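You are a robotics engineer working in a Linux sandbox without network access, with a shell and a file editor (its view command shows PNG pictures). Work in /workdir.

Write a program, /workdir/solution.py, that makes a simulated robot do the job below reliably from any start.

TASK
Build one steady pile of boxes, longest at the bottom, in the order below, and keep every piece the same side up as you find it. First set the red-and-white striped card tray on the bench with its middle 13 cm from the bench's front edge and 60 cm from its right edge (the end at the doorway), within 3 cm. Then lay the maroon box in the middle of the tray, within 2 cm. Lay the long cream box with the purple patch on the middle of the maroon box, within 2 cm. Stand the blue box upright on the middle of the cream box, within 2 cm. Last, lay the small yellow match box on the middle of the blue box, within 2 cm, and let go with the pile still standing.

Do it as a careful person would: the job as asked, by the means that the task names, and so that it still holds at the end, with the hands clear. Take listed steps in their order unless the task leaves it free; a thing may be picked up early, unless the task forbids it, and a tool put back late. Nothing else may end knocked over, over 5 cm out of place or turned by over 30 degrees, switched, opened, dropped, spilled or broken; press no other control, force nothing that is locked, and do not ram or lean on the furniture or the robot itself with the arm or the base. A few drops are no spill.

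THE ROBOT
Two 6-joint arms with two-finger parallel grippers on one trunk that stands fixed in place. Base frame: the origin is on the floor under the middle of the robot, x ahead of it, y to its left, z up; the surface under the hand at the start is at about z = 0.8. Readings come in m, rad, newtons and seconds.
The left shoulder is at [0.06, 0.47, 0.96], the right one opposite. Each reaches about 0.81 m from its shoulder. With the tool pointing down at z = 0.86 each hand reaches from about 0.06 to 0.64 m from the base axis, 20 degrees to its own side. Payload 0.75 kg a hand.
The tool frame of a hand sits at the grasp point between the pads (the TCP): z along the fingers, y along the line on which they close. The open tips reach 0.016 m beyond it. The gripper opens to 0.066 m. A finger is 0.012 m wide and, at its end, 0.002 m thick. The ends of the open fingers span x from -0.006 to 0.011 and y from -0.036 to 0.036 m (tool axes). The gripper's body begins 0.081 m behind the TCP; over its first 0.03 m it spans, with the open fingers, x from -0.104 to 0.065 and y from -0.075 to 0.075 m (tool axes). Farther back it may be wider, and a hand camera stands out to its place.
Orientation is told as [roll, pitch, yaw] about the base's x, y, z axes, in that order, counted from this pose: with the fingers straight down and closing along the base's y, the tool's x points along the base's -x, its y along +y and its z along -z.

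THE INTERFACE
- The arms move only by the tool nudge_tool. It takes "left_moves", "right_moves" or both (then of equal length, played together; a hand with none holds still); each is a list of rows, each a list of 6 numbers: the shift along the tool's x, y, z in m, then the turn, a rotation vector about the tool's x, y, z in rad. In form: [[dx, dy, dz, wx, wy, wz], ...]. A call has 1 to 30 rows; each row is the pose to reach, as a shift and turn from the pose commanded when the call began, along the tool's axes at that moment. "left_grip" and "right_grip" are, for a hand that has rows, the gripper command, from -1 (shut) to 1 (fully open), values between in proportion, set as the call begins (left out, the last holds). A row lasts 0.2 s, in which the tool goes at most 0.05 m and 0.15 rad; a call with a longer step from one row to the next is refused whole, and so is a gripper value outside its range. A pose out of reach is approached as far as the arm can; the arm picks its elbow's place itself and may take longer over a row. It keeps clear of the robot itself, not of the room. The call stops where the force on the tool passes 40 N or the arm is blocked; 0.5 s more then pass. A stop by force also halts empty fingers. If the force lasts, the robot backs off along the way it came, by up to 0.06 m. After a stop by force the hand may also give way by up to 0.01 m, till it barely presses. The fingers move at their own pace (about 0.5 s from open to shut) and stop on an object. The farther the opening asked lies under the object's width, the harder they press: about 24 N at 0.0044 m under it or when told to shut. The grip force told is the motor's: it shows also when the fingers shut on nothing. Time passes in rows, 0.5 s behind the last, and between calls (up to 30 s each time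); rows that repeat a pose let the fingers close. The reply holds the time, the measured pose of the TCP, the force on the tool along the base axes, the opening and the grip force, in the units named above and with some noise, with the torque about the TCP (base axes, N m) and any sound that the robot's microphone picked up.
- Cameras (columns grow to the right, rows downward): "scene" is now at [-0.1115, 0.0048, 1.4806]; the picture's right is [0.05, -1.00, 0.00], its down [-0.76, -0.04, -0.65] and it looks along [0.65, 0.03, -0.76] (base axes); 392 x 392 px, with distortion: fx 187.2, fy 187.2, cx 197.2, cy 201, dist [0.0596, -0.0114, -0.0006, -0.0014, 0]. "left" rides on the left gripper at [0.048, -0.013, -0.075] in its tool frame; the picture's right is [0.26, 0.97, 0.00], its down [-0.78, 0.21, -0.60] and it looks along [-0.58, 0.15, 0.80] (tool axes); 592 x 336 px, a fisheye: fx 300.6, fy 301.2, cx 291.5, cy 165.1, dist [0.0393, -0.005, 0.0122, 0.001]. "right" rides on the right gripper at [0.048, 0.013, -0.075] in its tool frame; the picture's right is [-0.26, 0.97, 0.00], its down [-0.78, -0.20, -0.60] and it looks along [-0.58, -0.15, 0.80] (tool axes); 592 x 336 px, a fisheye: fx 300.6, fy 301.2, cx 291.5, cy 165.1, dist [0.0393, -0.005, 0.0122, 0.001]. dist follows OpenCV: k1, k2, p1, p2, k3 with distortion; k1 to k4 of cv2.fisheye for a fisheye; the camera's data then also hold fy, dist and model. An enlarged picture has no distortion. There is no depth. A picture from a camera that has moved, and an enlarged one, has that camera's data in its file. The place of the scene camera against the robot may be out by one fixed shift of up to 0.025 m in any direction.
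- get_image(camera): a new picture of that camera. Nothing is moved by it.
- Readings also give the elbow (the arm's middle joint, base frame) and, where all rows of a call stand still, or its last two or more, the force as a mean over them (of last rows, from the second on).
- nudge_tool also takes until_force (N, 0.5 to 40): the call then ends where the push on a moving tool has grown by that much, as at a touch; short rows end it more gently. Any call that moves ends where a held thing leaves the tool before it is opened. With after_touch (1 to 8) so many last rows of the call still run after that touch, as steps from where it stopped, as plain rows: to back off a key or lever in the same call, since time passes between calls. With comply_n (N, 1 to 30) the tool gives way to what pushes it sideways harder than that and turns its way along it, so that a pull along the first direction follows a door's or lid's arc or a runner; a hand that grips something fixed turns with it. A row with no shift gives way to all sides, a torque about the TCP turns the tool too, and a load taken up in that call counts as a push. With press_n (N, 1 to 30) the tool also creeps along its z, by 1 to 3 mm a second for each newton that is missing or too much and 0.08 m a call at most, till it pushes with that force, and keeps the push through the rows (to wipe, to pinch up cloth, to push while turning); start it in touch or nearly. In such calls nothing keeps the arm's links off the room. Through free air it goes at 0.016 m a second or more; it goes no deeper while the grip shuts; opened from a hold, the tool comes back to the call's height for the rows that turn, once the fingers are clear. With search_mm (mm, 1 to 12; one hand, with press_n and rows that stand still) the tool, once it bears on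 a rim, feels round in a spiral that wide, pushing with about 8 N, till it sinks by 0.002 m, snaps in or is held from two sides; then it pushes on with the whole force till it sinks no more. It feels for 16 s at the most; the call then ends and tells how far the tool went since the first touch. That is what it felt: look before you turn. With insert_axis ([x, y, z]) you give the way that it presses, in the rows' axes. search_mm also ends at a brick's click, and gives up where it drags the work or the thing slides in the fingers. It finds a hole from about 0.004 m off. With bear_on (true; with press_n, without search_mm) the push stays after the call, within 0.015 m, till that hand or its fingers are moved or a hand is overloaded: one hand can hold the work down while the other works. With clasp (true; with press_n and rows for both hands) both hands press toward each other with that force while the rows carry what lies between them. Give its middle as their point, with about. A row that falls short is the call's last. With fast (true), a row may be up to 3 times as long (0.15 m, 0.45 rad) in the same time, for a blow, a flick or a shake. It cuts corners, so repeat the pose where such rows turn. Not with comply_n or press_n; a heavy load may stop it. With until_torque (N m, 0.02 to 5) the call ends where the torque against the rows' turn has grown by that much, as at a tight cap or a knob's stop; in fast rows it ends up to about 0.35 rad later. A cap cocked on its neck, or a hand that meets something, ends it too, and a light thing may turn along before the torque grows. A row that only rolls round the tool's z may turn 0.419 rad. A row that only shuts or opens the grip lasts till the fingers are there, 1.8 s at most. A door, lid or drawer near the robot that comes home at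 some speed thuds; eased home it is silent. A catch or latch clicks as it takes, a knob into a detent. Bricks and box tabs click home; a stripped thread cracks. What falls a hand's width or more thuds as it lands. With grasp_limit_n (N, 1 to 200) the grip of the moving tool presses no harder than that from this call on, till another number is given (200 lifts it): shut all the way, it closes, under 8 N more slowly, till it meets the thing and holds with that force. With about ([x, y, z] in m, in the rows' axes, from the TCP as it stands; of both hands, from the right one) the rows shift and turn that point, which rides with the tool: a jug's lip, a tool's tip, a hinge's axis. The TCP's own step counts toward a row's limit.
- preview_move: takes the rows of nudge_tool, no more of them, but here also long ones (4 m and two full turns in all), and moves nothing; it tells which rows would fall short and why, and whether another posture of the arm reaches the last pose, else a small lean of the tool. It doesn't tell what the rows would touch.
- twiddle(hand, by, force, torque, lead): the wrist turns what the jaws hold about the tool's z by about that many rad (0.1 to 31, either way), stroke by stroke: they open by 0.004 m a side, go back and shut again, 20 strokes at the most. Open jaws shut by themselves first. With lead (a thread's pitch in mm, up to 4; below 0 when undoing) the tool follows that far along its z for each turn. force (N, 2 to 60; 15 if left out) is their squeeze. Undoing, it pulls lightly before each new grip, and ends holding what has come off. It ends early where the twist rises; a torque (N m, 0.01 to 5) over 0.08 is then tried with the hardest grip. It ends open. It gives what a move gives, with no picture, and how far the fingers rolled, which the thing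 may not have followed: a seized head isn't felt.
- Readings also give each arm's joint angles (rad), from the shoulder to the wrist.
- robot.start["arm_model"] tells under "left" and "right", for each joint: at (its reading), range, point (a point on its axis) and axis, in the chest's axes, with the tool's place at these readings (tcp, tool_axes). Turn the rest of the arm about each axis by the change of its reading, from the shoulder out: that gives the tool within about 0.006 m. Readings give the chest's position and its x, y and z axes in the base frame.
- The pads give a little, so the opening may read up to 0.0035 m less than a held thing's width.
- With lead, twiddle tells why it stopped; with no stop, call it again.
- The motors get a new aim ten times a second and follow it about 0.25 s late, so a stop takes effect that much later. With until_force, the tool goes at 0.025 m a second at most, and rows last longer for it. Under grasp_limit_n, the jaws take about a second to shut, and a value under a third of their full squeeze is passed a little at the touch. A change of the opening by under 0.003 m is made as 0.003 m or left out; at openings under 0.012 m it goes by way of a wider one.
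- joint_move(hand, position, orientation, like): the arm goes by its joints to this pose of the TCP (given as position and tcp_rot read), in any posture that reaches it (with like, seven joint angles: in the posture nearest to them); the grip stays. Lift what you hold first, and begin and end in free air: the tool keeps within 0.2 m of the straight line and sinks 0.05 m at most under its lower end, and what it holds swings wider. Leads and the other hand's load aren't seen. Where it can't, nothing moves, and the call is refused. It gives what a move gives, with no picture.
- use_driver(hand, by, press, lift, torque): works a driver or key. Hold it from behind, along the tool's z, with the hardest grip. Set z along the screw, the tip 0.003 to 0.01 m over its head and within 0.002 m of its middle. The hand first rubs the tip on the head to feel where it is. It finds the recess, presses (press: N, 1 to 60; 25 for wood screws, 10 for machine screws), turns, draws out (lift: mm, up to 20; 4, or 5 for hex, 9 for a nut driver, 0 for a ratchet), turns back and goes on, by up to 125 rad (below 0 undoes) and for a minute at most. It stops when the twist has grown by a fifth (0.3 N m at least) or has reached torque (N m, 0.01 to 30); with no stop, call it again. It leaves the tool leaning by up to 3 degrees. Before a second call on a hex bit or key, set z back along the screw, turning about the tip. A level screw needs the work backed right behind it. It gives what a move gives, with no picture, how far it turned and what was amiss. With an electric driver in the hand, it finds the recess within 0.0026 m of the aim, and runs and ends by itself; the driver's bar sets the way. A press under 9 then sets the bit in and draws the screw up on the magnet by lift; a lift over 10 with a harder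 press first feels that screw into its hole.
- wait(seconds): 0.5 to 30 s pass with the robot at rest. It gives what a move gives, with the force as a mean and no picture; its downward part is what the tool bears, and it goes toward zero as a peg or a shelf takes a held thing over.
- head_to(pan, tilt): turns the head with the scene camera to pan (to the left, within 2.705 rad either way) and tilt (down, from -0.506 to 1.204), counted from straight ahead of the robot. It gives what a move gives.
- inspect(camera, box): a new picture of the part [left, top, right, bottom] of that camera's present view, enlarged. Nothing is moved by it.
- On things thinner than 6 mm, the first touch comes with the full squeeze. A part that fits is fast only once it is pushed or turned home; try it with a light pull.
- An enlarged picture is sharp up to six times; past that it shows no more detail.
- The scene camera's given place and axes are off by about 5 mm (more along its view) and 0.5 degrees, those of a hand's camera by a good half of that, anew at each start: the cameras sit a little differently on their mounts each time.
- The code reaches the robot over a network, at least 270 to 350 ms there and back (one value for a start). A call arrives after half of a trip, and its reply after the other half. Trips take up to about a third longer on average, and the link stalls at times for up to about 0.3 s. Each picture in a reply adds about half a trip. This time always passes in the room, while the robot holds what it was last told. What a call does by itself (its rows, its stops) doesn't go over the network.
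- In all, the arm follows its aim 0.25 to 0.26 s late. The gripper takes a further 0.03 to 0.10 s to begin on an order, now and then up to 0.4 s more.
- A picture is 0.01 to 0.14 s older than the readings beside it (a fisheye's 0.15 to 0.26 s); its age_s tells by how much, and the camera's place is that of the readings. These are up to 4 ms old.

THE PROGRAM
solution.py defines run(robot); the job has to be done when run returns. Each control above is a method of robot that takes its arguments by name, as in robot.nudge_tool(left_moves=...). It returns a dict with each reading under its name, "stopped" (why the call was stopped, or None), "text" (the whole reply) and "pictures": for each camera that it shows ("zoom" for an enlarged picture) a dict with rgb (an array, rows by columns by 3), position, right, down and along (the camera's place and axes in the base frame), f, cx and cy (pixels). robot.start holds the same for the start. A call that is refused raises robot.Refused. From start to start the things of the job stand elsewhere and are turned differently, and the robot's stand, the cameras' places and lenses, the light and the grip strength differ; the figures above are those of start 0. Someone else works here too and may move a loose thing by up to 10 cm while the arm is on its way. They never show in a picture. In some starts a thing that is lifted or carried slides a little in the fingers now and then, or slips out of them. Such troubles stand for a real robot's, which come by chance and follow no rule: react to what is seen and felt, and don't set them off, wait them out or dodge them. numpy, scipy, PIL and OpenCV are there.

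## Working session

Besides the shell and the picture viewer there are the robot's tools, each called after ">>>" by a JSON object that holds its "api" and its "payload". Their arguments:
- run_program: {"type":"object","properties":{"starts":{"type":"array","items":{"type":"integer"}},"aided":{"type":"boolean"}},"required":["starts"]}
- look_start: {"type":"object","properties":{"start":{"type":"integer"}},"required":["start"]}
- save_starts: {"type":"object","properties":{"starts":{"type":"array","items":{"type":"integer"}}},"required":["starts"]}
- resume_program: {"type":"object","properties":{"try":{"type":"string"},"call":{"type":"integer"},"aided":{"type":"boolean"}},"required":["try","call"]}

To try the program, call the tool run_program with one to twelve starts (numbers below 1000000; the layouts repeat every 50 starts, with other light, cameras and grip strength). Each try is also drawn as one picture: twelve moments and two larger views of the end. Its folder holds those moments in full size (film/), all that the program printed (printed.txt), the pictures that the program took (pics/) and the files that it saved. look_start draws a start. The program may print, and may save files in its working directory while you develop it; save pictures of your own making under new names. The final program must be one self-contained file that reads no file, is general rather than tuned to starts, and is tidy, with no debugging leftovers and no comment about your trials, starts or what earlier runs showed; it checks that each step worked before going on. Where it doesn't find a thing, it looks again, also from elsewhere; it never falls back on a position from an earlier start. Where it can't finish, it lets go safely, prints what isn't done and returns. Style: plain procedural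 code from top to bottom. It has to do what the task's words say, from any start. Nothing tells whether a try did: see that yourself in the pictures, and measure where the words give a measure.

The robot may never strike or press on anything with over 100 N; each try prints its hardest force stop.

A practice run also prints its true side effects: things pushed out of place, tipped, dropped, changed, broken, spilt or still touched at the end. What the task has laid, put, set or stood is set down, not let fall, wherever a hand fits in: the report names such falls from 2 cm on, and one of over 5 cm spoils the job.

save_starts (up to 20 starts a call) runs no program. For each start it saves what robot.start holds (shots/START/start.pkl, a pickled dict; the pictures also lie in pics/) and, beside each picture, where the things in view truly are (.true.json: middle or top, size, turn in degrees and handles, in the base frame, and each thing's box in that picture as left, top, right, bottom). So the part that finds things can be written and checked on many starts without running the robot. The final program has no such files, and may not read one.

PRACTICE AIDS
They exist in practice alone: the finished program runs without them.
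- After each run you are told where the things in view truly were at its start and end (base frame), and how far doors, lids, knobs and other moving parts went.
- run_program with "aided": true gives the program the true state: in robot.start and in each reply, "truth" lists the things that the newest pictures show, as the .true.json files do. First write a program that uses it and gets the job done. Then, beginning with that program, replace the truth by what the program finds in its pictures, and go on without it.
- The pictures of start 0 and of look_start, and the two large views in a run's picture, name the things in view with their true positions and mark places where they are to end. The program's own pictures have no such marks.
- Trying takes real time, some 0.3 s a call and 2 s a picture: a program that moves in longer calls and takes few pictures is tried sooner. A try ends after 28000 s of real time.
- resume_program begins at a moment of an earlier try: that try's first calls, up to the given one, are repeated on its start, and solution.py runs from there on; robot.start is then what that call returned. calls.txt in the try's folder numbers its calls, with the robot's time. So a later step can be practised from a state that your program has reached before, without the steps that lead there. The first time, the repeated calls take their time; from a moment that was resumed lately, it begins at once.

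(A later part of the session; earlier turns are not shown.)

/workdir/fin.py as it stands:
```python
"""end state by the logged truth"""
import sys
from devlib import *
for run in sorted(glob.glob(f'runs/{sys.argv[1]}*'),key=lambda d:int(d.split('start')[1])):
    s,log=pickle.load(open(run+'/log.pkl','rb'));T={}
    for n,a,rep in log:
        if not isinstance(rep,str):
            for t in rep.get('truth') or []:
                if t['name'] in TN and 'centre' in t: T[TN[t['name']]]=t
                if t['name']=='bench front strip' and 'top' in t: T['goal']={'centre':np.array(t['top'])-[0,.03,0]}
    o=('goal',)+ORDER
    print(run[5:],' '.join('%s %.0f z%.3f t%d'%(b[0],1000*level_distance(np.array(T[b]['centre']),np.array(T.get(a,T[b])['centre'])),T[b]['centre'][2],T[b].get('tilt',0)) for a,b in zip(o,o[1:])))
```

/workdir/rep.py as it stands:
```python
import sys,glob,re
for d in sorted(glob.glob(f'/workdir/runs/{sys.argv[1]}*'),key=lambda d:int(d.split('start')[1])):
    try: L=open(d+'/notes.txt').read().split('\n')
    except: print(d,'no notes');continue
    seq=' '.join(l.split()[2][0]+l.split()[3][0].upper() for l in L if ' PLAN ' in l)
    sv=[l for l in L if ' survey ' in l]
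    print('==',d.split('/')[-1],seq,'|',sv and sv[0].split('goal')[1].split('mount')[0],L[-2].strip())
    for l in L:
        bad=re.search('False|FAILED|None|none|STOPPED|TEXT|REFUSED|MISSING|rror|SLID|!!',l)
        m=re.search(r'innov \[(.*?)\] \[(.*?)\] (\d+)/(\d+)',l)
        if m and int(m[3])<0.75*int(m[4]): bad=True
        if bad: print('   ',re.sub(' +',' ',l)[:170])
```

>>> {"api": "run_program", "payload": {"starts": [25,26,27,28,29,50,51,53], "aided": true}}

```text
start 25: the program ran to its end; ended at 954 s after 620 calls; force stops 9, the hardest at 42 N; side effects: none; picture: runs/014_start25/film.png
truly, at the start (base frame, m): striped card tray middle [0.411, 0.322, 0.81], turned 0.0 degrees; bench front strip top [0.41, 0.03, 0.8], turned -90.0 degrees; maroon fuse box middle [0.406, -0.232, 0.82], turned -90.0 degrees; striped card tray top [0.411, 0.322, 0.802], turned 0.0 degrees; gasket shellac box middle [0.294, -0.223, 0.818], turned -90.0 degrees; blue spark plug box middle [0.465, -0.035, 0.844], turned 4.0 degrees; yellow match box middle [0.39, 0.017, 0.807], turned -15.0 degrees; black knurled idle screw middle [0.657, -0.181, 0.912], turned 168.0 degrees; thread tape spool middle [0.595, -0.14, 0.813], turned -80.0 degrees; teal solenoid coil middle [0.595, -0.252, 0.825], turned -125.0 degrees
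truly, at the end (base frame, m): striped card tray middle [0.41, 0.0, 0.81], turned -90.0 degrees; bench front strip top [0.41, 0.03, 0.8], turned -90.0 degrees; maroon fuse box middle [0.41, -0.001, 0.824], turned -91.0 degrees; striped card tray top [0.41, 0.0, 0.802], turned -90.0 degrees; gasket shellac box middle [0.413, -0.001, 0.862], turned -91.0 degrees; blue spark plug box middle [0.415, -0.001, 0.924], turned 104.0 degrees; yellow match box middle [0.414, -0.002, 0.975], turned -167.0 degrees; hex key middle [0.575, -0.381, 0.807], turned -88.0 degrees; cotton waste wad middle [0.622, 0.508, 0.82]
truly, parts that move: probe rod slides from -85 (shut) to 0 (open) mm: -0 at the start, -0 to -0 on the way, -0 at the end; vice jaw slides from 0 (shut) to 80 (open) mm: 0 at the start, 0 to 0 on the way, 0 at the end; vice screw bar turns from 0 (shut) to 200 (open) degrees: 0 at the start, 0 to 0 on the way, 0 at the end
The pile is built and the hands are clear.

start 26: the program ran to its end; ended at 750 s after 465 calls; force stops 0; side effects: none; picture: runs/014_start26/film.png
truly, at the start (base frame, m): striped card tray middle [0.429, 0.305, 0.81], turned 0.0 degrees; bench front strip top [0.41, 0.03, 0.8], turned -90.0 degrees; maroon fuse box middle [0.451, -0.277, 0.82], turned -90.0 degrees; striped card tray top [0.429, 0.305, 0.802], turned 0.0 degrees; gasket shellac box middle [0.297, -0.174, 0.818], turned -90.0 degrees; blue spark plug box middle [0.401, 0.096, 0.844], turned 48.0 degrees; yellow match box middle [0.342, -0.001, 0.807], turned -106.0 degrees; black knurled idle screw middle [0.657, -0.18, 0.912], turned 168.0 degrees; teal solenoid coil middle [0.595, -0.252, 0.825], turned -125.0 degrees; thread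 tape spool middle [0.595, -0.14, 0.813], turned -80.0 degrees; hex key middle [0.575, -0.381, 0.807], turned -88.0 degrees
truly, at the end (base frame, m): striped card tray middle [0.412, 0.0, 0.81], turned -90.0 degrees; bench front strip top [0.41, 0.03, 0.8], turned -90.0 degrees; maroon fuse box middle [0.411, 0.002, 0.824], turned -90.0 degrees; striped card tray top [0.412, 0.0, 0.802], turned -90.0 degrees; gasket shellac box middle [0.411, 0.002, 0.862], turned -90.0 degrees; blue spark plug box middle [0.412, 0.003, 0.924], turned -14.0 degrees; yellow match box middle [0.411, 0.003, 0.975], turned -14.0 degrees; hex key middle [0.575, -0.381, 0.807], turned -88.0 degrees; green screwdriver middle [0.612, -0.466, 0.817], turned -107.0 degrees; cotton waste wad middle [0.622, 0.508, 0.82]; teal solenoid coil middle [0.595, -0.252, 0.825], turned -125.0 degrees
truly, parts that move: probe rod slides from -85 (shut) to 0 (open) mm: -0 at the start, -0 to -0 on the way, -0 at the end; vice jaw slides from 0 (shut) to 80 (open) mm: 0 at the start, 0 to 0 on the way, 0 at the end
The pile is built and the hands are clear.

start 27: the program ran to its end; ended at 642 s after 397 calls; force stops 0; side effects: none; picture: runs/014_start27/film.png
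truly, at the start (base frame, m): striped card tray middle [0.487, 0.271, 0.81], turned 0.0 degrees; bench front strip top [0.46, 0.03, 0.8], turned -90.0 degrees; maroon fuse box middle [0.446, -0.25, 0.82], turned -90.0 degrees; striped card tray top [0.487, 0.271, 0.802], turned 0.0 degrees; gasket shellac box middle [0.376, -0.175, 0.818], turned -90.0 degrees; blue spark plug box middle [0.489, 0.103, 0.844], turned -98.0 degrees; yellow match box middle [0.363, 0.172, 0.807], turned -74.0 degrees; teal solenoid coil middle [0.645, -0.252, 0.825], turned -125.0 degrees; thread tape spool middle [0.645, -0.14, 0.813], turned -80.0 degrees; black knurled idle screw middle [0.707, -0.18, 0.912], turned 168.0 degrees; hex key middle [0.625, -0.381, 0.807], turned -88.0 degrees; knurled coil nut middle [0.705, -0.31, 0.811], turned -90.0 degrees; green screwdriver middle [0.662, -0.466, 0.817], turned -107.0 degrees; black-lidded gas reducer middle [0.783, -0.167, 0.857], turned 168.0 degrees
truly, at the end (base frame, m): striped card tray middle [0.456, -0.001, 0.81], turned -90.0 degrees; bench front strip top [0.46, 0.03, 0.8], turned -90.0 degrees; maroon fuse box middle [0.458, 0.001, 0.824], turned -90.0 degrees; striped card tray top [0.456, -0.001, 0.802], turned -90.0 degrees; gasket shellac box middle [0.458, 0.001, 0.862], turned -90.0 degrees; blue spark plug box middle [0.459, 0.001, 0.924], turned 165.0 degrees; yellow match box middle [0.455, 0.0, 0.975], turned -165.0 degrees; hex key middle [0.625, -0.381, 0.807], turned -88.0 degrees
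truly, parts that move: probe rod slides from -85 (shut) to 0 (open) mm: -0 at the start, -0 to -0 on the way, -0 at the end
The pile is built and the hands are clear.

start 28: the program ran to its end; ended at 677 s after 424 calls; force stops 0; side effects: none; picture: runs/014_start28/film.png
truly, at the start (base frame, m): striped card tray middle [0.397, 0.354, 0.81], turned 0.0 degrees; bench front strip top [0.41, 0.03, 0.8], turned -90.0 degrees; maroon fuse box middle [0.438, -0.229, 0.82], turned -90.0 degrees; striped card tray top [0.397, 0.354, 0.802], turned 0.0 degrees; gasket shellac box middle [0.298, -0.237, 0.818], turned -90.0 degrees; blue spark plug box middle [0.495, 0.05, 0.844], turned -103.0 degrees; yellow match box middle [0.368, 0.089, 0.807], turned -175.0 degrees; thread tape spool middle [0.595, -0.14, 0.813], turned -80.0 degrees; black knurled idle screw middle [0.657, -0.18, 0.912], turned 168.0 degrees; teal solenoid coil middle [0.595, -0.252, 0.825], turned -125.0 degrees; hex key middle [0.575, -0.381, 0.807], turned -88.0 degrees; knurled coil nut middle [0.655, -0.31, 0.811], turned -90.0 degrees; black-lidded gas reducer middle [0.733, -0.167, 0.857], turned 168.0 degrees
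truly, at the end (base frame, m): striped card tray middle [0.407, 0.001, 0.81], turned -90.0 degrees; bench front strip top [0.41, 0.03, 0.8], turned -90.0 degrees; maroon fuse box middle [0.409, 0.0, 0.824], turned -90.0 degrees; striped card tray top [0.407, 0.001, 0.802], turned -90.0 degrees; gasket shellac box middle [0.408, 0.0, 0.862], turned -90.0 degrees; blue spark plug box middle [0.408, -0.001, 0.924], turned 166.0 degrees; yellow match box middle [0.407, -0.001, 0.975], turned -75.0 degrees; hex key middle [0.575, -0.381, 0.807], turned -88.0 degrees; green screwdriver middle [0.612, -0.466, 0.817], turned -107.0 degrees
truly, parts that move: probe rod slides from -85 (shut) to 0 (open) mm: -0 at the start, -0 to -0 on the way, -0 at the end; vice jaw slides from 0 (shut) to 80 (open) mm: 0 at the start, 0 to 0 on the way, 0 at the end; red test key slides from 0 (shut) to 4 (open) mm: -0 at the start, -0 to -0 on the way, -0 at the end; tester mains switch turns from -22 (shut) to 22 (open) degrees: -22 at the start, -22 to -22 on the way, -22 at the end
The pile is built and the hands are clear.

start 29: the program ran to its end; ended at 701 s after 472 calls; force stops 2, the hardest at 40 N; side effects: shellac box tipped; plug box tipped; picture: runs/014_start29/film.png
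truly, at the start (base frame, m): striped card tray middle [0.429, 0.227, 0.81], turned 0.0 degrees; bench front strip top [0.41, -0.02, 0.8], turned -90.0 degrees; maroon fuse box middle [0.471, -0.243, 0.82], turned -90.0 degrees; striped card tray top [0.429, 0.227, 0.802], turned 0.0 degrees; gasket shellac box middle [0.293, -0.24, 0.818], turned -90.0 degrees; blue spark plug box middle [0.425, -0.066, 0.844], turned -83.0 degrees; yellow match box middle [0.372, 0.052, 0.807], turned 43.0 degrees; black knurled idle screw middle [0.657, -0.23, 0.912], turned 168.0 degrees; teal solenoid coil middle [0.595, -0.302, 0.825], turned -125.0 degrees
truly, at the end (base frame, m): striped card tray middle [0.428, -0.046, 0.81], turned -91.0 degrees; bench front strip top [0.41, -0.02, 0.8], turned -90.0 degrees; maroon fuse box middle [0.452, -0.036, 0.824], turned -91.0 degrees; striped card tray top [0.428, -0.046, 0.802], turned -91.0 degrees; gasket shellac box middle [0.398, -0.049, 0.827], turned -91.0 degrees; blue spark plug box middle [0.431, -0.362, 0.823], turned -115.0 degrees; yellow match box middle [0.45, 0.407, 0.807], turned 60.0 degrees; hex key middle [0.575, -0.431, 0.807], turned -88.0 degrees; teal solenoid coil middle [0.595, -0.302, 0.825], turned -125.0 degrees; green screwdriver middle [0.612, -0.516, 0.817], turned -107.0 degrees; cotton waste wad middle [0.622, 0.458, 0.82]; black knurled idle screw middle [0.657, -0.23, 0.912], turned 168.0 degrees
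truly, parts that move: probe rod slides from -85 (shut) to 0 (open) mm: -0 at the start, -0 to -0 on the way, -0 at the end
Stopped because there is no way to move the maroon piece. Not in the pile: maroon, cream, blue, yellow.

start 50: the program ran to its end; ended at 691 s after 433 calls; force stops 0; side effects: none; picture: runs/014_start50/film.png
truly, at the start (base frame, m): striped card tray middle [0.397, 0.333, 0.81], turned 0.0 degrees; bench front strip top [0.41, 0.03, 0.8], turned -90.0 degrees; maroon fuse box middle [0.45, -0.202, 0.82], turned -90.0 degrees; striped card tray top [0.397, 0.333, 0.802], turned 0.0 degrees; gasket shellac box middle [0.361, -0.189, 0.818], turned -90.0 degrees; blue spark plug box middle [0.42, 0.089, 0.844], turned 85.0 degrees; yellow match box middle [0.343, 0.064, 0.807], turned -18.0 degrees; thread tape spool middle [0.595, -0.14, 0.813], turned -80.0 degrees; teal solenoid coil middle [0.595, -0.252, 0.825], turned -125.0 degrees; black knurled idle screw middle [0.657, -0.181, 0.912], turned 168.0 degrees; hex key middle [0.575, -0.381, 0.807], turned -88.0 degrees; knurled coil nut middle [0.655, -0.31, 0.811], turned -90.0 degrees; black-lidded gas reducer middle [0.733, -0.168, 0.857], turned 168.0 degrees; green screwdriver middle [0.612, -0.466, 0.817], turned -107.0 degrees
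truly, at the end (base frame, m): striped card tray middle [0.409, 0.001, 0.81], turned -89.0 degrees; bench front strip top [0.41, 0.03, 0.8], turned -90.0 degrees; maroon fuse box middle [0.411, 0.004, 0.824], turned -89.0 degrees; striped card tray top [0.409, 0.001, 0.802], turned -89.0 degrees; gasket shellac box middle [0.41, 0.005, 0.862], turned -89.0 degrees; blue spark plug box middle [0.412, 0.005, 0.924], turned -13.0 degrees; yellow match box middle [0.413, 0.005, 0.975], turned 76.0 degrees; hex key middle [0.575, -0.381, 0.807], turned -88.0 degrees; green screwdriver middle [0.612, -0.466, 0.817], turned -107.0 degrees; teal solenoid coil middle [0.595, -0.252, 0.825], turned -125.0 degrees
truly, parts that move: probe rod slides from -85 (shut) to 0 (open) mm: -0 at the start, -0 to -0 on the way, -0 at the end; vice jaw slides from 0 (shut) to 80 (open) mm: 0 at the start, 0 to 0 on the way, 0 at the end
The pile is built and the hands are clear.

start 51: the program ran to its end; ended at 664 s after 422 calls; force stops 0; side effects: none; picture: runs/014_start51/film.png
truly, at the start (base frame, m): striped card tray middle [0.388, 0.345, 0.81], turned 0.0 degrees; bench front strip top [0.41, 0.03, 0.8], turned -90.0 degrees; maroon fuse box middle [0.487, -0.245, 0.82], turned -90.0 degrees; striped card tray top [0.388, 0.345, 0.802], turned 0.0 degrees; gasket shellac box middle [0.345, -0.301, 0.818], turned -90.0 degrees; blue spark plug box middle [0.46, 0.011, 0.844], turned 0.0 degrees; yellow match box middle [0.366, 0.015, 0.807], turned 35.0 degrees; teal solenoid coil middle [0.595, -0.252, 0.825], turned -125.0 degrees; black knurled idle screw middle [0.657, -0.181, 0.912], turned 168.0 degrees; hex key middle [0.575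, -0.381, 0.807], turned -88.0 degrees; thread tape spool middle [0.595, -0.14, 0.813], turned -80.0 degrees; knurled coil nut middle [0.655, -0.31, 0.811], turned -90.0 degrees; green screwdriver middle [0.612, -0.466, 0.817], turned -107.0 degrees; black-lidded gas reducer middle [0.733, -0.168, 0.857], turned 168.0 degrees
truly, at the end (base frame, m): striped card tray middle [0.41, 0.0, 0.81], turned -90.0 degrees; bench front strip top [0.41, 0.03, 0.8], turned -90.0 degrees; maroon fuse box middle [0.411, 0.0, 0.824], turned -90.0 degrees; striped card tray top [0.41, 0.0, 0.802], turned -90.0 degrees; gasket shellac box middle [0.411, 0.0, 0.862], turned -90.0 degrees; blue spark plug box middle [0.409, -0.001, 0.924], turned -29.0 degrees; yellow match box middle [0.409, -0.001, 0.975], turned 75.0 degrees; hex key middle [0.575, -0.381, 0.807], turned -88.0 degrees; green screwdriver middle [0.612, -0.466, 0.817], turned -107.0 degrees; teal solenoid coil middle [0.595, -0.252, 0.825], turned -125.0 degrees; cotton waste wad middle [0.622, 0.508, 0.82]; black knurled idle screw middle [0.657, -0.181, 0.912], turned 168.0 degrees
truly, parts that move: probe rod slides from -85 (shut) to 0 (open) mm: -0 at the start, -0 to -0 on the way, -0 at the end
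The pile is built and the hands are clear.

start 53: the program ran to its end; ended at 653 s after 381 calls; force stops 0; side effects: none; picture: runs/014_start53/film.png
truly, at the start (base frame, m): striped card tray middle [0.419, 0.323, 0.81], turned 0.0 degrees; bench front strip top [0.41, 0.08, 0.8], turned -90.0 degrees; maroon fuse box middle [0.437, -0.15, 0.82], turned -90.0 degrees; striped card tray top [0.419, 0.323, 0.802], turned 0.0 degrees; gasket shellac box middle [0.346, -0.204, 0.818], turned -90.0 degrees; blue spark plug box middle [0.491, 0.018, 0.844], turned 84.0 degrees; yellow match box middle [0.369, 0.132, 0.807], turned -56.0 degrees; teal solenoid coil middle [0.595, -0.202, 0.825], turned -125.0 degrees; black knurled idle screw middle [0.657, -0.13, 0.912], turned 168.0 degrees; hex key middle [0.575, -0.331, 0.807], turned -88.0 degrees; thread tape spool middle [0.595, -0.09, 0.813], turned -80.0 degrees; knurled coil nut middle [0.655, -0.26, 0.811], turned -90.0 degrees; green screwdriver middle [0.612, -0.416, 0.817], turned -107.0 degrees; black-lidded gas reducer middle [0.733, -0.117, 0.857], turned 168.0 degrees; 19 mm spanner middle [0.705, -0.387, 0.809], turned -87.0 degrees
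truly, at the end (base frame, m): striped card tray middle [0.409, 0.052, 0.81], turned -90.0 degrees; bench front strip top [0.41, 0.08, 0.8], turned -90.0 degrees; maroon fuse box middle [0.411, 0.052, 0.824], turned -90.0 degrees; striped card tray top [0.409, 0.052, 0.802], turned -90.0 degrees; gasket shellac box middle [0.411, 0.054, 0.862], turned -90.0 degrees; blue spark plug box middle [0.409, 0.054, 0.924], turned -29.0 degrees; yellow match box middle [0.411, 0.056, 0.975], turned -44.0 degrees; hex key middle [0.575, -0.331, 0.807], turned -88.0 degrees; green screwdriver middle [0.612, -0.416, 0.817], turned -107.0 degrees
truly, parts that move: probe rod slides from -85 (shut) to 0 (open) mm: -0 at the start, -0 to -0 on the way, -0 at the end; vice jaw slides from 0 (shut) to 80 (open) mm: 0 at the start, 0 to 0 on the way, 0 at the end; vice screw bar turns from 0 (shut) to 200 (open) degrees: 0 at the start, 0 to 0 on the way, 0 at the end; red test key slides from 0 (shut) to 4 (open) mm: -0 at the start, -0 to -0 on the way, -0 at the end
The pile is built and the hands are clear.
```

```bash
cd /workdir && ls && wc -l src/*.py && python3 rep.py 014 | head -150
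```

```text
__pycache__
base.py
clean.py
dev.py
devlib.py
ed.py
exp1.py
exp2.py
exp3.py
fin.py
fit0.py
geo.py
lst.py
mk.sh
mont.py
ov.py
p1.py
p2.py
pics
plt.py
rep.py
replay.py
runs
shots
slips.py
solution.py
src
src_012
src_013
start0
t1.py
t10.py
t11.py
t12.py
t13.py
t14.py
t15.py
t16.py
t17.py
t18.py
t19.py
t2.py
t20.py
t21.py
t22.py
t23.py
t3.py
t4.py
t5.py
t6.py
t7.py
t8.py
t9.py
v
  335 src/a_geometry.py
  353 src/b_vision.py
  269 src/c_survey.py
  173 src/d_motion.py
  228 src/e_plan.py
  311 src/f_handle.py
 1669 total
== 014_start25 bR bR yL tL mR tR mR cR bR nB bR bR yL |  [423.2  -6.  800. ] yaw 0.0  620 cpu 81 clock 950.2
     43 sight FAILED right innov [-1.6 0. -2.3] [-0.4 -0.4 0.6] 25/56 c0.04
     44 pick_up False width 0.0661
    131 !! seat ('[ 1.1 -0.7 -1.1]', array([0.5, 1.8, 0.1]), '58/59 c0.88')
    137 !! seat ('[-0.9 0.4 0.3]', array([-0.1, -1.8, -0.1]), '57/57 c0.89')
    203 !! INJECT drop maroon [ 422. -101.7 863.1]
    205 set_down False
    208 !! seat ('[15.6 -0.3 15.9]', array([-0.3, -6.7, -0.8]), '31/35 c1.00')
    215 !! seat ('[ 6.7 0.3 -1. ]', array([0.5, 2.8, 0.4]), '34/34 c1.00')
    218 STOPPED stopped in row 7 (right hand): the force on the tool passed its limit at 40 N (the readings are from after the stop); the commanded pose is now the measured o
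    218 settle False [-0.2 2.8 9.9] 6.0
    219 !! seat ('[-0.8 -0.9 -3.1]', array([ 0.8, 2.7, -0.1]), '33/33 c1.00')
    226 !! seat ('[ 2.8 0.5 -3.3]', array([ 0.1, 10.3, -0. ]), '33/35 c1.00')
    231 !! seat ('[-0.4 0.2 -2.5]', array([0.1, 6. , 0.1]), '35/36 c1.00')
    235 !! seat ('[ 0.9 -0. -3. ]', array([-0.2, 5.5, -0.2]), '35/35 c1.00')
    244 !! seat ('[-0.2 -0.2 -5.6]', array([-0. , 10.6, -0.4]), '33/40 c0.97')
    252 !! seat ('[-2.6 -0.5 -0.3]', array([-0.2, 4.8, 0.4]), '39/49 c1.00')
    259 !! seat ('[-2.7 -0.1 -5. ]', array([0. , 8.8, 0.1]), '26/26 c0.77')
    263 !! seat None
    267 !! seat ('[ 8.7 -1.5 11.2]', array([-1.4, -5.7, 0.4]), '45/60 c0.00')
    272 !! seat ('[-2.6 1.7 7.6]', array([-0.7, 0.8, -0. ]), '52/70 c0.00')
    281 !! seat ('[ 0.2 -0.7 21.2]', array([ 1.5, 8.3, -1.2]), '53/64 c0.00')
    287 STOPPED stopped in row 6 (right hand): the force on the tool passed its limit at 40 N (the readings are from after the stop); the commanded pose is now the measured o
    287 settle False [ 4.6 -1.7 8.5] 3.5
    292 STOPPED stopped in row 4 (right hand): the force on the tool passed its limit at 42 N (the readings are from after the stop); the commanded pose is now the measured o
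    292 settle False [ 4.2 -4.5 12.1] 2.5
    296 STOPPED stopped in row 3 (right hand): the force on the tool passed its limit at 41 N (the readings are from after the stop); the commanded pose is now the measured o
    296 settle False [ 4.4 -4.9 13.3] 3.0
    300 STOPPED stopped in row 4 (right hand): the force on the tool passed its limit at 40 N (the readings are from after the stop); the commanded pose is now the measured o
    300 settle False [ 4.9 -5.3 13.9] 3.7
    304 STOPPED stopped in row 4 (right hand): the force on the tool passed its limit at 40 N (the readings are from after the stop); the commanded pose is now the measured o
    304 settle False [ 5.4 -5.4 14.2] 4.1
    305 !! seat ('[-0.8 0.8 -0.6]', array([-0.2, -0.6, 0.2]), '46/65 c0.00')
    308 STOPPED stopped in row 4 (right hand): the force on the tool passed its limit at 40 N (the readings are from after the stop); the commanded pose is now the measured o
    308 settle False [ 5.8 -5. 14.3] 4.3
    309 STOPPED stopped in row 4 (right hand): the force on the tool passed its limit at 40 N (the readings are from after the stop); the commanded pose is now the measured o
    313 set_down False
    315 STOPPED stopped in row 8 (right hand): the force on the tool passed its limit at 40 N (the readings are from after the stop); the commanded pose is now the measured o
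    394 !! seat ('[-0.3 -0.6 0.1]', array([ 0.3, -0. , 0.1]), '65/67 c0.64')
    424 !! seat ('[-0.1 0.7 0.1]', array([-0.1, -0.1, -0.1]), '34/37 c0.79')
    429 !! seat ('[ 0.4 -0.5 0.1]', array([ 0.1, -0. , -0. ]), '32/35 c0.80')
    470 !! INJECT tip blue [ 433.8 -262.8 865.4]
    472 set_down False
    472 set_down False
    490 !! fallen blue [ 460.5 -238.1 822.8] yaw 37.8 tilt 90.0 | err [15.5 -5.1 -0.2] yaw -0.2 truetilt 90 68/68 c1.00 [ 0.79 0.61 -0. ]
    492 PLAN none blue
    512 !! seat ('[1.5 0.6 0.3]', array([ 0. , -0.3, -0.3]), '56/57 c0.79')
    549 !! seat ('[-0.5 0.1 -0.9]', array([ 0.2, 0. , -0.1]), '70/70 c0.85')
    560 !! seat ('[ 0.5 -0.3 -0.1]', array([-0.1, 0. , -0.1]), '69/69 c0.86')
    602 !! seat ('[ 0.8 -0.7 -1. ]', array([-0. , 0.1, -0.4]), '65/67 c0.55')
== 014_start26 bL yR tL mR mR mR mR mR cR bL nB bL bL yR |  [417.5  -5.9 800. ] yaw 0.2  465 cpu 69 clock 746.8
     91 !! seat ('[-0.4 -1. -2.2]', array([-0.1, 0.3, 0.3]), '52/57 c0.88')
     95 !! seat ('[0.2 0.7 1.5]', array([ 0. , 0.1, -0.2]), '49/56 c0.92')
    163 !! INJECT drop maroon [ 435.5 -116.8 865. ]
    165 set_down False
    165 set_down False
    185 !! fallen maroon [ 450.2 -122.1 820. ] yaw 76.5 tilt 0.0 | err [ 21.2 -5.1 -16. ] yaw -13.5 truetilt 15 55/64 c0.99 [0. 0. 1.]
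    190 sight FAILED right innov [ 0.6 -0.3 0.7] [-0.1 0.2 0.1] 10/71 c0.80
    190 pick_up False width 0.0658
    201 sight FAILED right innov [ 0.4 -0.7 0.4] [-0.2 0.2 0.1] 10/71 c0.80
    201 pick_up False width 0.0658
    212 sight FAILED right innov [-3.5 -2. -1. ] [-0.4 -0.1 0. ] 28/71 c0.89
    212 pick_up False width 0.0658
    229 !! fallen maroon [ 436.8 -122.8 834.3] yaw 90.0 tilt 14.6 | err [ 7.8 -5.8 -1.7] yaw -0.0 truetilt 15 71/72 c0.95 [-0.02 -0.25 0.97]
    327 !! INJECT tip blue [409.7 275.3 870.9]
    329 set_down False
    329 set_down False
    347 !! fallen blue [442.8 255.1 824.8] yaw 55.1 tilt 90.0 | err [ 4.8 -5.9 -0.2] yaw 0.1 truetilt 90 55/55 c1.00 [ 0.82 -0.57 0. ]
    349 PLAN none blue
    367 !! seat ('[-0.7 1.1 0.5]', array([-0.3, -1.1, -0.5]), '58/64 c0.42')
    370 !! seat ('[ 0.2 -0.3 0.6]', array([-0.1, 0.4, 0.3]), '58/63 c0.43')
    374 !! seat ('[-0.3 -0.1 -0.4]', array([ 0.1, -1.2, -0.3]), '58/62 c0.42')
    402 !! seat ('[0.9 0.6 1.6]', array([-0.2, 0. , -0.7]), '69/71 c0.36')
== 014_start27 bL tL mR mR cR bL nB bL bL yL |  [448.   0. 800.] yaw 0.0  397 cpu 58 clock 638.9
     56 !! seat ('[0.7 0.1 0.3]', array([0.1, 0.2, 0.7]), '68/68 c0.98')
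     60 !! seat ('[-0.5 -0.3 -0.7]', array([0.1, 0.3, 0. ]), '67/68 c0.99')
    123 !! INJECT drop maroon [443.1 -79.1 863. ]
    125 set_down False
    126 STOPPED stopped in row 3 (right hand): the held thing left the tool; the commanded pose is now the measured one
    126 TEXT ['stopped in row 3 (right hand): the held thing left the tool; the commanded pose is now the measured one']
    126 set_down False
    146 !! fallen maroon [447.9 -70.3 834.6] yaw 91.0 tilt 10.9 | err [-8.1 -0.3 -2.4] yaw 1.0 truetilt 12 81/82 c0.95 [-0.02 0.19 0.98]
    175 !! seat ('[0.3 0. 0.2]', array([-0.1, 0. , 0.4]), '38/44 c0.99')
    184 !! seat ('[-0.4 0.1 -0.4]', array([-0.2, 0.3, 0.1]), '40/46 c0.94')
    215 !! seat ('[-0.6 0.3 0.9]', array([ 0.1, -0. , 0.1]), '25/28 c0.86')
    224 !! seat ('[ 0.6 -0.2 -0.7]', array([-0.1, 0.5, -0.1]), '28/28 c0.82')
    253 !! INJECT tip blue [463.9 261.8 870.7]
    255 set_down False
    255 set_down False
    273 !! fallen blue [489. 232.6 824.8] yaw 43.8 tilt 90.0 | err [-10. -0.4 -0.2] yaw -0.2 truetilt 90 71/72 c1.00 [ 0.69 -0.72 -0. ]
    275 PLAN none blue
    295 !! seat ('[ 0.1 -1.2 0.2]', array([ 0.2, -0.9, -1. ]), '63/66 c0.62')
    334 !! seat ('[-0.6 0.3 3.2]', array([-0.2, 1. , 0.4]), '65/68 c0.50')
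    373 !! seat ('[0.8 0.9 3.3]', array([ 0. , -1.5, -0.6]), '57/59 c0.55')
== 014_start28 bL yL tL mR mR cR bL nB bL bL yL |  [423.2  -4.2 800. ] yaw -0.5  424 cpu 62 clock 673.6
     65 !! seat ('[-0.2 0. 0.5]', array([-0.1, 1.2, 0.6]), '52/52 c1.00')
     94 !! seat ('[ 1. 0.8 -0.4]', array([ 0.1, 5.1, -0.1]), '59/62 c0.67')
    167 !! INJECT drop maroon [ 436.9 -120.8 863.7]
    169 set_down False
    169 set_down False
    189 !! fallen maroon [ 428.3 -127.9 833.7] yaw 89.8 tilt 13.1 | err [14.3 -3.9 -0.3] yaw -0.2 truetilt 13 94/95 c0.99 [-0.01 -0.23 0.97]
    202 !! seat ('[ 0.6 -0. -1.2]', array([-0.1, -0.2, 0.1]), '36/38 c0.94')
    210 !! seat ('[-1.9 -0.6 1. ]', array([-0.1, 1.4, -0.3]), '38/42 c1.00')
    282 !! INJECT tip blue [442.6 262. 875.3]
    284 set_down False
    284 set_down False
    302 !! fallen blue [470.8 233.4 824.8] yaw 40.8 tilt 90.0 | err [16.8 -2.6 -0.2] yaw -1.2 truetilt 90 75/77 c1.00 [ 0.65 -0.76 0. ]
    304 PLAN none blue
    324 !! seat ('[-1.1 0.2 1.2]', array([-0.1, -1.4, -0.2]), '49/53 c0.50')
    332 !! seat ('[ 0.3 -0. -0. ]', array([ 0.1, -0.4, 0. ]), '47/52 c0.52')
    361 !! seat ('[1.5 0.8 1.6]', array([-0.1, 0.2, -0.1]), '64/67 c0.60')
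    401 !! seat ('[-0.6 0.4 0.2]', array([ 0.1, 0.1, -0.3]), '55/56 c0.56')
== 014_start29 bR bR bR bR bR bR yR yL tL mR mR cR nM mL |  [409.8 -50.  800. ] yaw 0.0  472 cpu 98 clock 675.9
     51 !! INJECT tip blue [ 417.4 -278.9 922.3]
     53 set_down False
     53 set_down False
     71 !! fallen blue [ 410.1 -248.9 860.5] yaw 107.4 tilt 31.9 | err [-10.9 -1.9 8.5] yaw -8.6 truetilt 54 42/57 c1.00 [-0.13 0.51 0.85]
     80 sight right innov [-2.4 -0.9 -5. ] [ 0.1 0.4 -0.5] 31/55 c0.94
     82 sight FAILED right innov [-1. -0. -0.5] [ 0.1 -0.1 -0.2] 36/71 c0.88
     83 pick_up False width 0.0659
     98 !! fallen blue [ 442.5 -253. 824.8] yaw 105.2 tilt 90.0 | err [ 21.5 -6. -27.2] yaw -10.8 truetilt 54 45/67 c0.90 [0.96 0.26 0. ]
    108 sight FAILED right innov [ 4.4 2.9 -2.4] [0.1 0.5 0.1] 24/54 c0.71
    108 pick_up False width 0.0659
    124 !! fallen blue [ 454.9 -250.4 822.8] yaw 15.4 tilt 90.0 | err [ 33.9 -3.4 -29.2] yaw 79.4 truetilt 54 52/67 c0.83 [0.96 0.27 0. ]
    133 sight FAILED right innov [-2. -1. -1.6] [-0.1 0.2 -0.5] 30/57 c1.00
    133 pick_up False width 0.0659
    148 !! fallen blue [ 411.6 -249.6 858.8] yaw 107.4 tilt 31.9 | err [-9.4 -2.6 6.8] yaw -8.6 truetilt 54 42/57 c1.00 [-0.12 0.51 0.85]
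    158 sight FAILED right innov [ 4.9 5.2 -0.9] [ 0.1 0.7 -0. ] 23/58 c0.74
    158 pick_up False width 0.0659
    174 !! fallen blue [ 454.9 -250.5 822.8] yaw 15.7 tilt 90.0 | err [ 33.9 -3.5 -29.2] yaw 79.7 truetilt 54 50/67 c0.83 [ 0.96 0.27 -0. ]
    183 sight right innov [-0.8 -0.1 -0.1] [-0. -0.1 -0.1] 31/53 c0.95
    185 sight right innov [-1.5 0.6 0.2] [-0. -0.1 -0.4] 45/71 c0.88
    190 seat None
    192 seat None
    195 seat None
    196 load None 23/51 c0.95 w 0.0474
    196 set_down False
    198 seat None
    199 load None 23/51 c0.95 w 0.0474
    199 set_down False
    220 !! fallen blue [ 447.7 -258. 822.8] yaw 13.9 tilt 90.0 | err [ 25.7 -7. -30.2] yaw 78.9 truetilt 53 48/68 c0.83 [0.97 0.24 0. ]
    242 STOPPED stopped in row 7 (right hand): the force on the tool passed its limit at 40 N (the readings are from after the stop); the commanded pose is now the measured o
    242 set_down False
    243 STOPPED stopped in row 5 (right hand): the force on the tool passed its limit at 40 N (the readings are from after the stop); the commanded pose is now the measured o
    243 set_down False
    267 !! fallen blue [ 430.4 -361.3 822.8] yaw 150.5 tilt 90.0 | err [-0.6 0.7 -0.2] yaw 85.5 truetilt 90 59/59 c1.00 [ 0.87 -0.49 0. ]
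    351 !! seat ('[ 5.5 -0.2 13.5]', array([-0. , 0.2, 0. ]), '39/39 c1.00')
    352 lift False
    379 !! seat ('[-0.4 -0.4 -0.9]', array([0.3, 0.9, 0.3]), '38/38 c1.00')
    383 !! seat ('[-0.4 0.4 1.1]', array([-0.3, -0.6, -0.2]), '37/38 c1.00')
```

```bash
cd /workdir && python3 fin.py 014; cat src/f_handle.py
```

```text
014_start25 t 0 z0.810 t0 m 1 z0.824 t0 c 3 z0.862 t0 b 2 z0.924 t0 y 1 z0.975 t0
014_start26 t 2 z0.810 t0 m 2 z0.824 t0 c 0 z0.862 t0 b 1 z0.924 t0 y 1 z0.975 t0
014_start27 t 4 z0.810 t0 m 3 z0.824 t0 c 0 z0.862 t0 b 1 z0.924 t0 y 4 z0.975 t0
014_start28 t 3 z0.810 t0 m 2 z0.824 t0 c 1 z0.862 t0 b 1 z0.924 t0 y 1 z0.975 t0
014_start29 t 18 z0.810 t0 m 26 z0.824 t0 c 56 z0.827 t59 b 315 z0.823 t90 y 769 z0.807 t0
014_start50 t 1 z0.810 t0 m 4 z0.824 t0 c 1 z0.862 t0 b 2 z0.924 t0 y 1 z0.975 t0
014_start51 t 0 z0.810 t0 m 1 z0.824 t0 c 0 z0.862 t0 b 2 z0.924 t0 y 0 z0.975 t0
014_start53 t 2 z0.810 t0 m 2 z0.824 t0 c 2 z0.862 t0 b 2 z0.924 t0 y 3 z0.975 t0
# ---------------------------------------------------------------- keeping track of the pieces

def find_pieces(job):
    """Look where each piece was last seen, and all over the bench unless it is certainly there."""
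    views = None
    for name in ("tray", "cream", "blue", "maroon", "yellow"):
        known = job["things"].pop(name, None)
        found = fit = known and fit_closely(job, known)
        if not (found and found["certain"]):
            views = views or wide_views(job)
            rough = find_in(job, views, name)
            found = best_of([fit, rough and fit_closely(job, rough)])
        if known and not (found and found["certain"]):
            found = best_of([found, find_fallen(job, views, name, known["p"])])
        if found or (fit and fit["count"] < 8):
            job["things"][name] = found or known


def missing_pieces(job):
    return [name for name in ORDER if name not in job["things"]]


def find_missing_in(job, views):
    for name in missing_pieces(job):
        found = find_in(job, views, name)
        if found and found["share"] > 0.7:
            job["things"][name] = found


def look_elsewhere(job):
    """Look for missing pieces with the head turned, and then with the hands' cameras."""
    for pan in (-0.4, 0.4):
        if missing_pieces(job):
            turn_head(job, pan)
            find_missing_in(job, wide_views(job))
            turn_head(job, 0.0)
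    for hand in HANDS:
        for ahead, inward, heading in ((0.14, 0.1, -1.4), (0.1, 0.0, -0.5), (0.05, 0.05, 0.8)):
            place = rest_pose(job, hand)["p"] + [ahead, -inward * SIDE[hand], -0.03]
            lookout = {"p": place, "R": tool_axes(heading * SIDE[hand], 0.0)}
            if missing_pieces(job) and travel(job, hand, raised_clear(job, hand, lookout, 0.05)):
                view = hand_view(job, hand)
                if job["things"]:
                    search([view], list(job["things"].values()), view["free"])
                find_missing_in(job, [current(view)])
        withdraw(job, hand)


def survey(job):
    """Clear the view, calibrate the cameras, and find the pieces and the bench's edges."""
    for hand in HANDS:
        fingers = [finger_view(job["robot"].start, hand, job["robot"].start["pictures"][hand])]
        withdraw(job, hand)
        picture = job["robot"].get_image(camera=hand)["pictures"][hand]
        calibrate_mount(job, hand, fingers + [finger_view(job["read"], hand, picture)])
    turn_head(job, 0.0)
    find_pieces(job)
    if len(job["things"]) < 3:
        look_elsewhere(job)
    if not job["things"]:
        return False
    calibrate_scene(job, wide_views(job) + [close_view(job, t) for t in job["things"].values()])
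    bench = find_bench(job, wide_views(job))
    for pan in (-0.4, -0.2, 0.2):
        if not bench:
            turn_head(job, pan)
            bench = find_bench(job, wide_views(job))
            turn_head(job, 0.0)
    job["bench"] = bench or job["bench"]
    return bench is not None


# ---------------------------------------------------------------- handling a piece

def still_there(job, name):
    """Check in a close-up that nobody has moved a piece, unless the arm hides it."""
    thing, view = job["things"][name], close_view(job, job["things"][name])
    fit = fit_thing(job, [view], on_a_level(thing, 0.002, 0.02))
    if fit["count"] < 25:
        return True
    best = fit if fit["certain"] else best_of([fit, find_in(job, [view], name)])
    if not best or level_distance(best["p"], thing["p"]) > 0.012:
        return False
    if fit["certain"] and not is_near(fit, thing, 0.002, 0.03):
        job["things"][name] = fit
    return True


def pick_up(job, plan):
    """Look, look again from close by, and take hold; False if the piece isn't in the fingers."""
    name, hand = plan["name"], plan["hand"]
    if not (travel(job, hand, raised_clear(job, hand, look_pose(plan["take"], plan), 0.03))
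            and still_there(job, name) and sight_hand(job, hand, name)):
        return False
    if plan["opening"] < FULL_OPENING:
        set_opening(job, hand, plan["opening"])
    take = attached(job["things"][name], plan["pose"])
    if not (settle(job, hand, backed_off(take, plan["stroke"]), 0.003)
            and sight_hand(job, hand, name)
            and settle(job, hand, backed_off(take, plan["stroke"] - 0.008))
            and settle(job, hand, take)):
        back_away(job, plan)
        return False
    set_opening(job, hand, 0.0)
    job["grip width"] = opening_of(job, hand)
    if abs(job["grip width"] - plan["width"] + 0.0015) > 0.005:
        let_go(job, plan)
        return False
    job["load"][hand] = relative(true_pose(job, hand), job["things"][name])
    job["seat"] = dict(job["load"][hand], met=np.inf)
    job["seat"] = seat_in_fingers(job, hand) or job["seat"]
    return True


def is_holding(job, hand):
    return opening_of(job, hand) > 0.5 * job["grip width"]


def back_away(job, plan):
    hand = plan["hand"]
    follow(job, hand, [backed_off(true_pose(job, hand), plan["stroke"] + 0.02)])


def let_go(job, plan):
    hand, name = plan["hand"], plan["name"]
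    relax(job, hand)
    job["load"][hand] = None
    job["things"][name] = landed(job, job["things"][name])
    set_opening(job, hand, plan["opening"])
    back_away(job, plan)


def slide_spread(name):
    """How far a piece may slide and turn in the fingers, along the tool's axes."""
    return np.array([GRIP_DEPTH[name] / 3, 0.002, GRIP_DEPTH[name] / 3, 0.02, 0.1, 0.02])


def seat_in_fingers(job, hand):
    """How the hand's own camera sees its load sit: as before, otherwise, or (None) not at all."""
    view, seat = relative(true_pose(job, hand), current(hand_view(job, hand))), job["seat"]
    if agreement([view], seat, [])["met"] > 0.8 * seat["met"]:
        return seat
    slid = dict(seat, free=freedom(np.zeros(3), slide_spread(seat["name"])))
    search([view], [slid], slid["free"])
    fit = agreement([view], slid, [])
    return dict(current(slid), **fit) if fit["met"] > 14 and fit["share"] > 0.6 else None


def sight_load(job, hand, helper=None):
    """Measure how the load sits in the fingers, then where it is; None if it isn't seen there."""
    if not is_holding(job, hand):
        return None
    pose, name = true_pose(job, hand), job["load"][hand]["name"]
    covariance = expected_error(job, hand, joint_angles(job, hand))[1]
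    covariance += np.diag([0.002] * 3 + [0.01] * 3) ** 2
    seat = seat_in_fingers(job, hand)
    if seat is not job["seat"]:
        slide = np.kron(np.eye(2), pose["R"]) * slide_spread(name) * (0.5 if seat else 1)
        covariance += slide @ slide.T
    if seat:
        job["load"][hand] = attached(seat, relative(job["seat"], job["load"][hand]))
        job["seat"] = seat
    load = dict(attached(pose, job["load"][hand]), free=freedom(pose["p"], covariance))
    things = others_than(job, name) + [load]
    views = [close_view(job, load)]
    search(views, things, load["free"])
    if helper:
        views.append(hand_view(job, helper))
        search(views[1:], things, views[1]["free"])
        search(views, things, load["free"])
        adjust(views, things)
    from_outside = agreement(views, load, things)
    if from_outside["count"] >= 12 and from_outside["share"] > 0.55:
        job["load"][hand] = relative(pose, current(load))
    elif not seat:
        return None
    move_load(job, hand)
    return job["things"][name]


def holding_at(job, hand, target, height):
    """The hand's pose that holds its load this high over the target."""
    return attached(offset(target, height * UP), inverted(job["load"][hand]))


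def lift(job, hand):
    """Raise the load off what it stands on; True if it still sits in the fingers as it did."""
    before = job["load"][hand]
    return (follow(job, hand, [raised_clear(job, hand, true_pose(job, hand), CARRY_CLEARANCE)])
            and sight_load(job, hand) is not None
            and is_near(job["load"][hand], before, 0.003 + GRIP_DEPTH[before["name"]] / 4, 0.25))


def carry_over(job, hand, target):
    over = raised_clear(job, hand, holding_at(job, hand, target, 0), CARRY_CLEARANCE)
    return travel(job, hand, over)


def watch_pile(job, hand, target):
    """Bring a free hand's camera to where it sees the pile from the side."""
    heading = -1.2 * SIDE[hand]
    p = target["p"] - 0.22 * level_direction(heading)
    p[2] = bottom_of(target) + 0.13
    travel(job, hand, raised_clear(job, hand, {"p": p, "R": tool_axes(heading, 0.35)}, 0.03))


def line_up(job, hand, target, helper):
    """Bring the load just over the target by sight; False if it is no longer seen in the hand."""
    for _ in range(6):
        load = sight_load(job, hand, helper)
        if not load:
            return False
        if is_near(load, offset(target, 0.009 * UP), 0.003, 0.025):
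            break
        settle(job, hand, holding_at(job, hand, target, 0.009))
    return True


def touch_down(job, hand, target):
    """Lower the load in small steps until the hand stops following."""
    if not follow(job, hand, [holding_at(job, hand, target, 0.001)]):
        return
    for _ in range(10):
        before = true_pose(job, hand)
        if not drive(job, hand, [offset(before, -0.0025 * UP)]):
            return
        if before["p"][2] - true_pose(job, hand)["p"][2] < 0.0012:
            return


def set_down(job, hand, target):
    """Carry the load to its target and lower it there; True once it is seen to rest on it."""
    if not (is_holding(job, hand) and carry_over(job, hand, target)):
        return False
    helper = OTHER[hand] if bottom_of(target) > BENCH_Z + 0.001 else None
    if helper:
        watch_pile(job, helper, target)
    for allowed in (0.006, 0.008, 0.01) if helper else (0.016, 0.02):
        if not line_up(job, hand, target, helper):
            break
        touch_down(job, hand, target)
        load = sight_load(job, hand, helper)
        if load and is_near(load, target, allowed, 0.15):
            return True
    withdraw(job, OTHER[hand])
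    return False


def move_piece(job, plan):
    """Do one planned move. A piece that can't be set on its target goes back where it was."""
    hand, target, origin = plan["hand"], plan["target"], job["things"][plan["name"]]
    done = pick_up(job, plan)
    if done:
        done = lift(job, hand) and (set_down(job, hand, target) or set_down(job, hand, target))
        if not done and is_holding(job, hand):
            if level_distance(job["things"][plan["name"]]["p"], origin["p"]) > 0.015:
                carry_over(job, hand, origin)
            touch_down(job, hand, origin)
        let_go(job, plan)
    if not done:
        job["failed plans"].append(plan)
    withdraw(job, hand)
    withdraw(job, OTHER[hand])


# ---------------------------------------------------------------- the job

def new_job(robot):
    start = robot.start
    return {
        "robot": robot, "read": start,
        "arm": {hand: {key: np.array(value) for key, value in start["arm_model"][hand].items()}
                for hand in HANDS},
        "chest": {"p": np.array(start["chest position"]), "R": np.array(start["chest axes"]).T},
        "aim": {hand: read_pose(start, hand) for hand in HANDS},
        "sag": {hand: np.zeros(7) for hand in HANDS},
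        "mount": {hand: np.zeros(3) for hand in HANDS},
        "load": {hand: None for hand in HANDS}, "grip width": 0.0, "seat": None,
        "sightings": [], "noises": [], "scene error": None, "things": {}, "failed plans": [],
        "bench": {"p": np.array([0.28, -FROM_RIGHT_EDGE, BENCH_Z]), "R": np.eye(3)},
    }


def build_pile(job):
    """Look, make the next move, and look again. Returns what stood in the way, or None."""
    if not survey(job):
        return "the pieces and the bench's edges were not found"
    for moves in itertools.count():
        find_pieces(job)
        look_elsewhere(job)
        name = next((name for name in ORDER if not is_in_place(job, name)), None)
        if name is None:
            return None
        if name not in job["things"]:
            return f"the {name} piece was not found"
        if moves == MOST_MOVES:
            return f"the {name} piece would not stay in its place"
        plan = next_plan(job, name)
        if plan is None:
            return f"there is no way to move the {name} piece"
        move_piece(job, plan)


def run(robot):
    job = new_job(robot)
    trouble = build_pile(job)
    if trouble:
        undone = ", ".join(name for name in ORDER if not is_in_place(job, name))
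        print(f"Stopped because {trouble}. Not in the pile: {undone}.")
    else:
        print("The pile is built and the hands are clear.")
```

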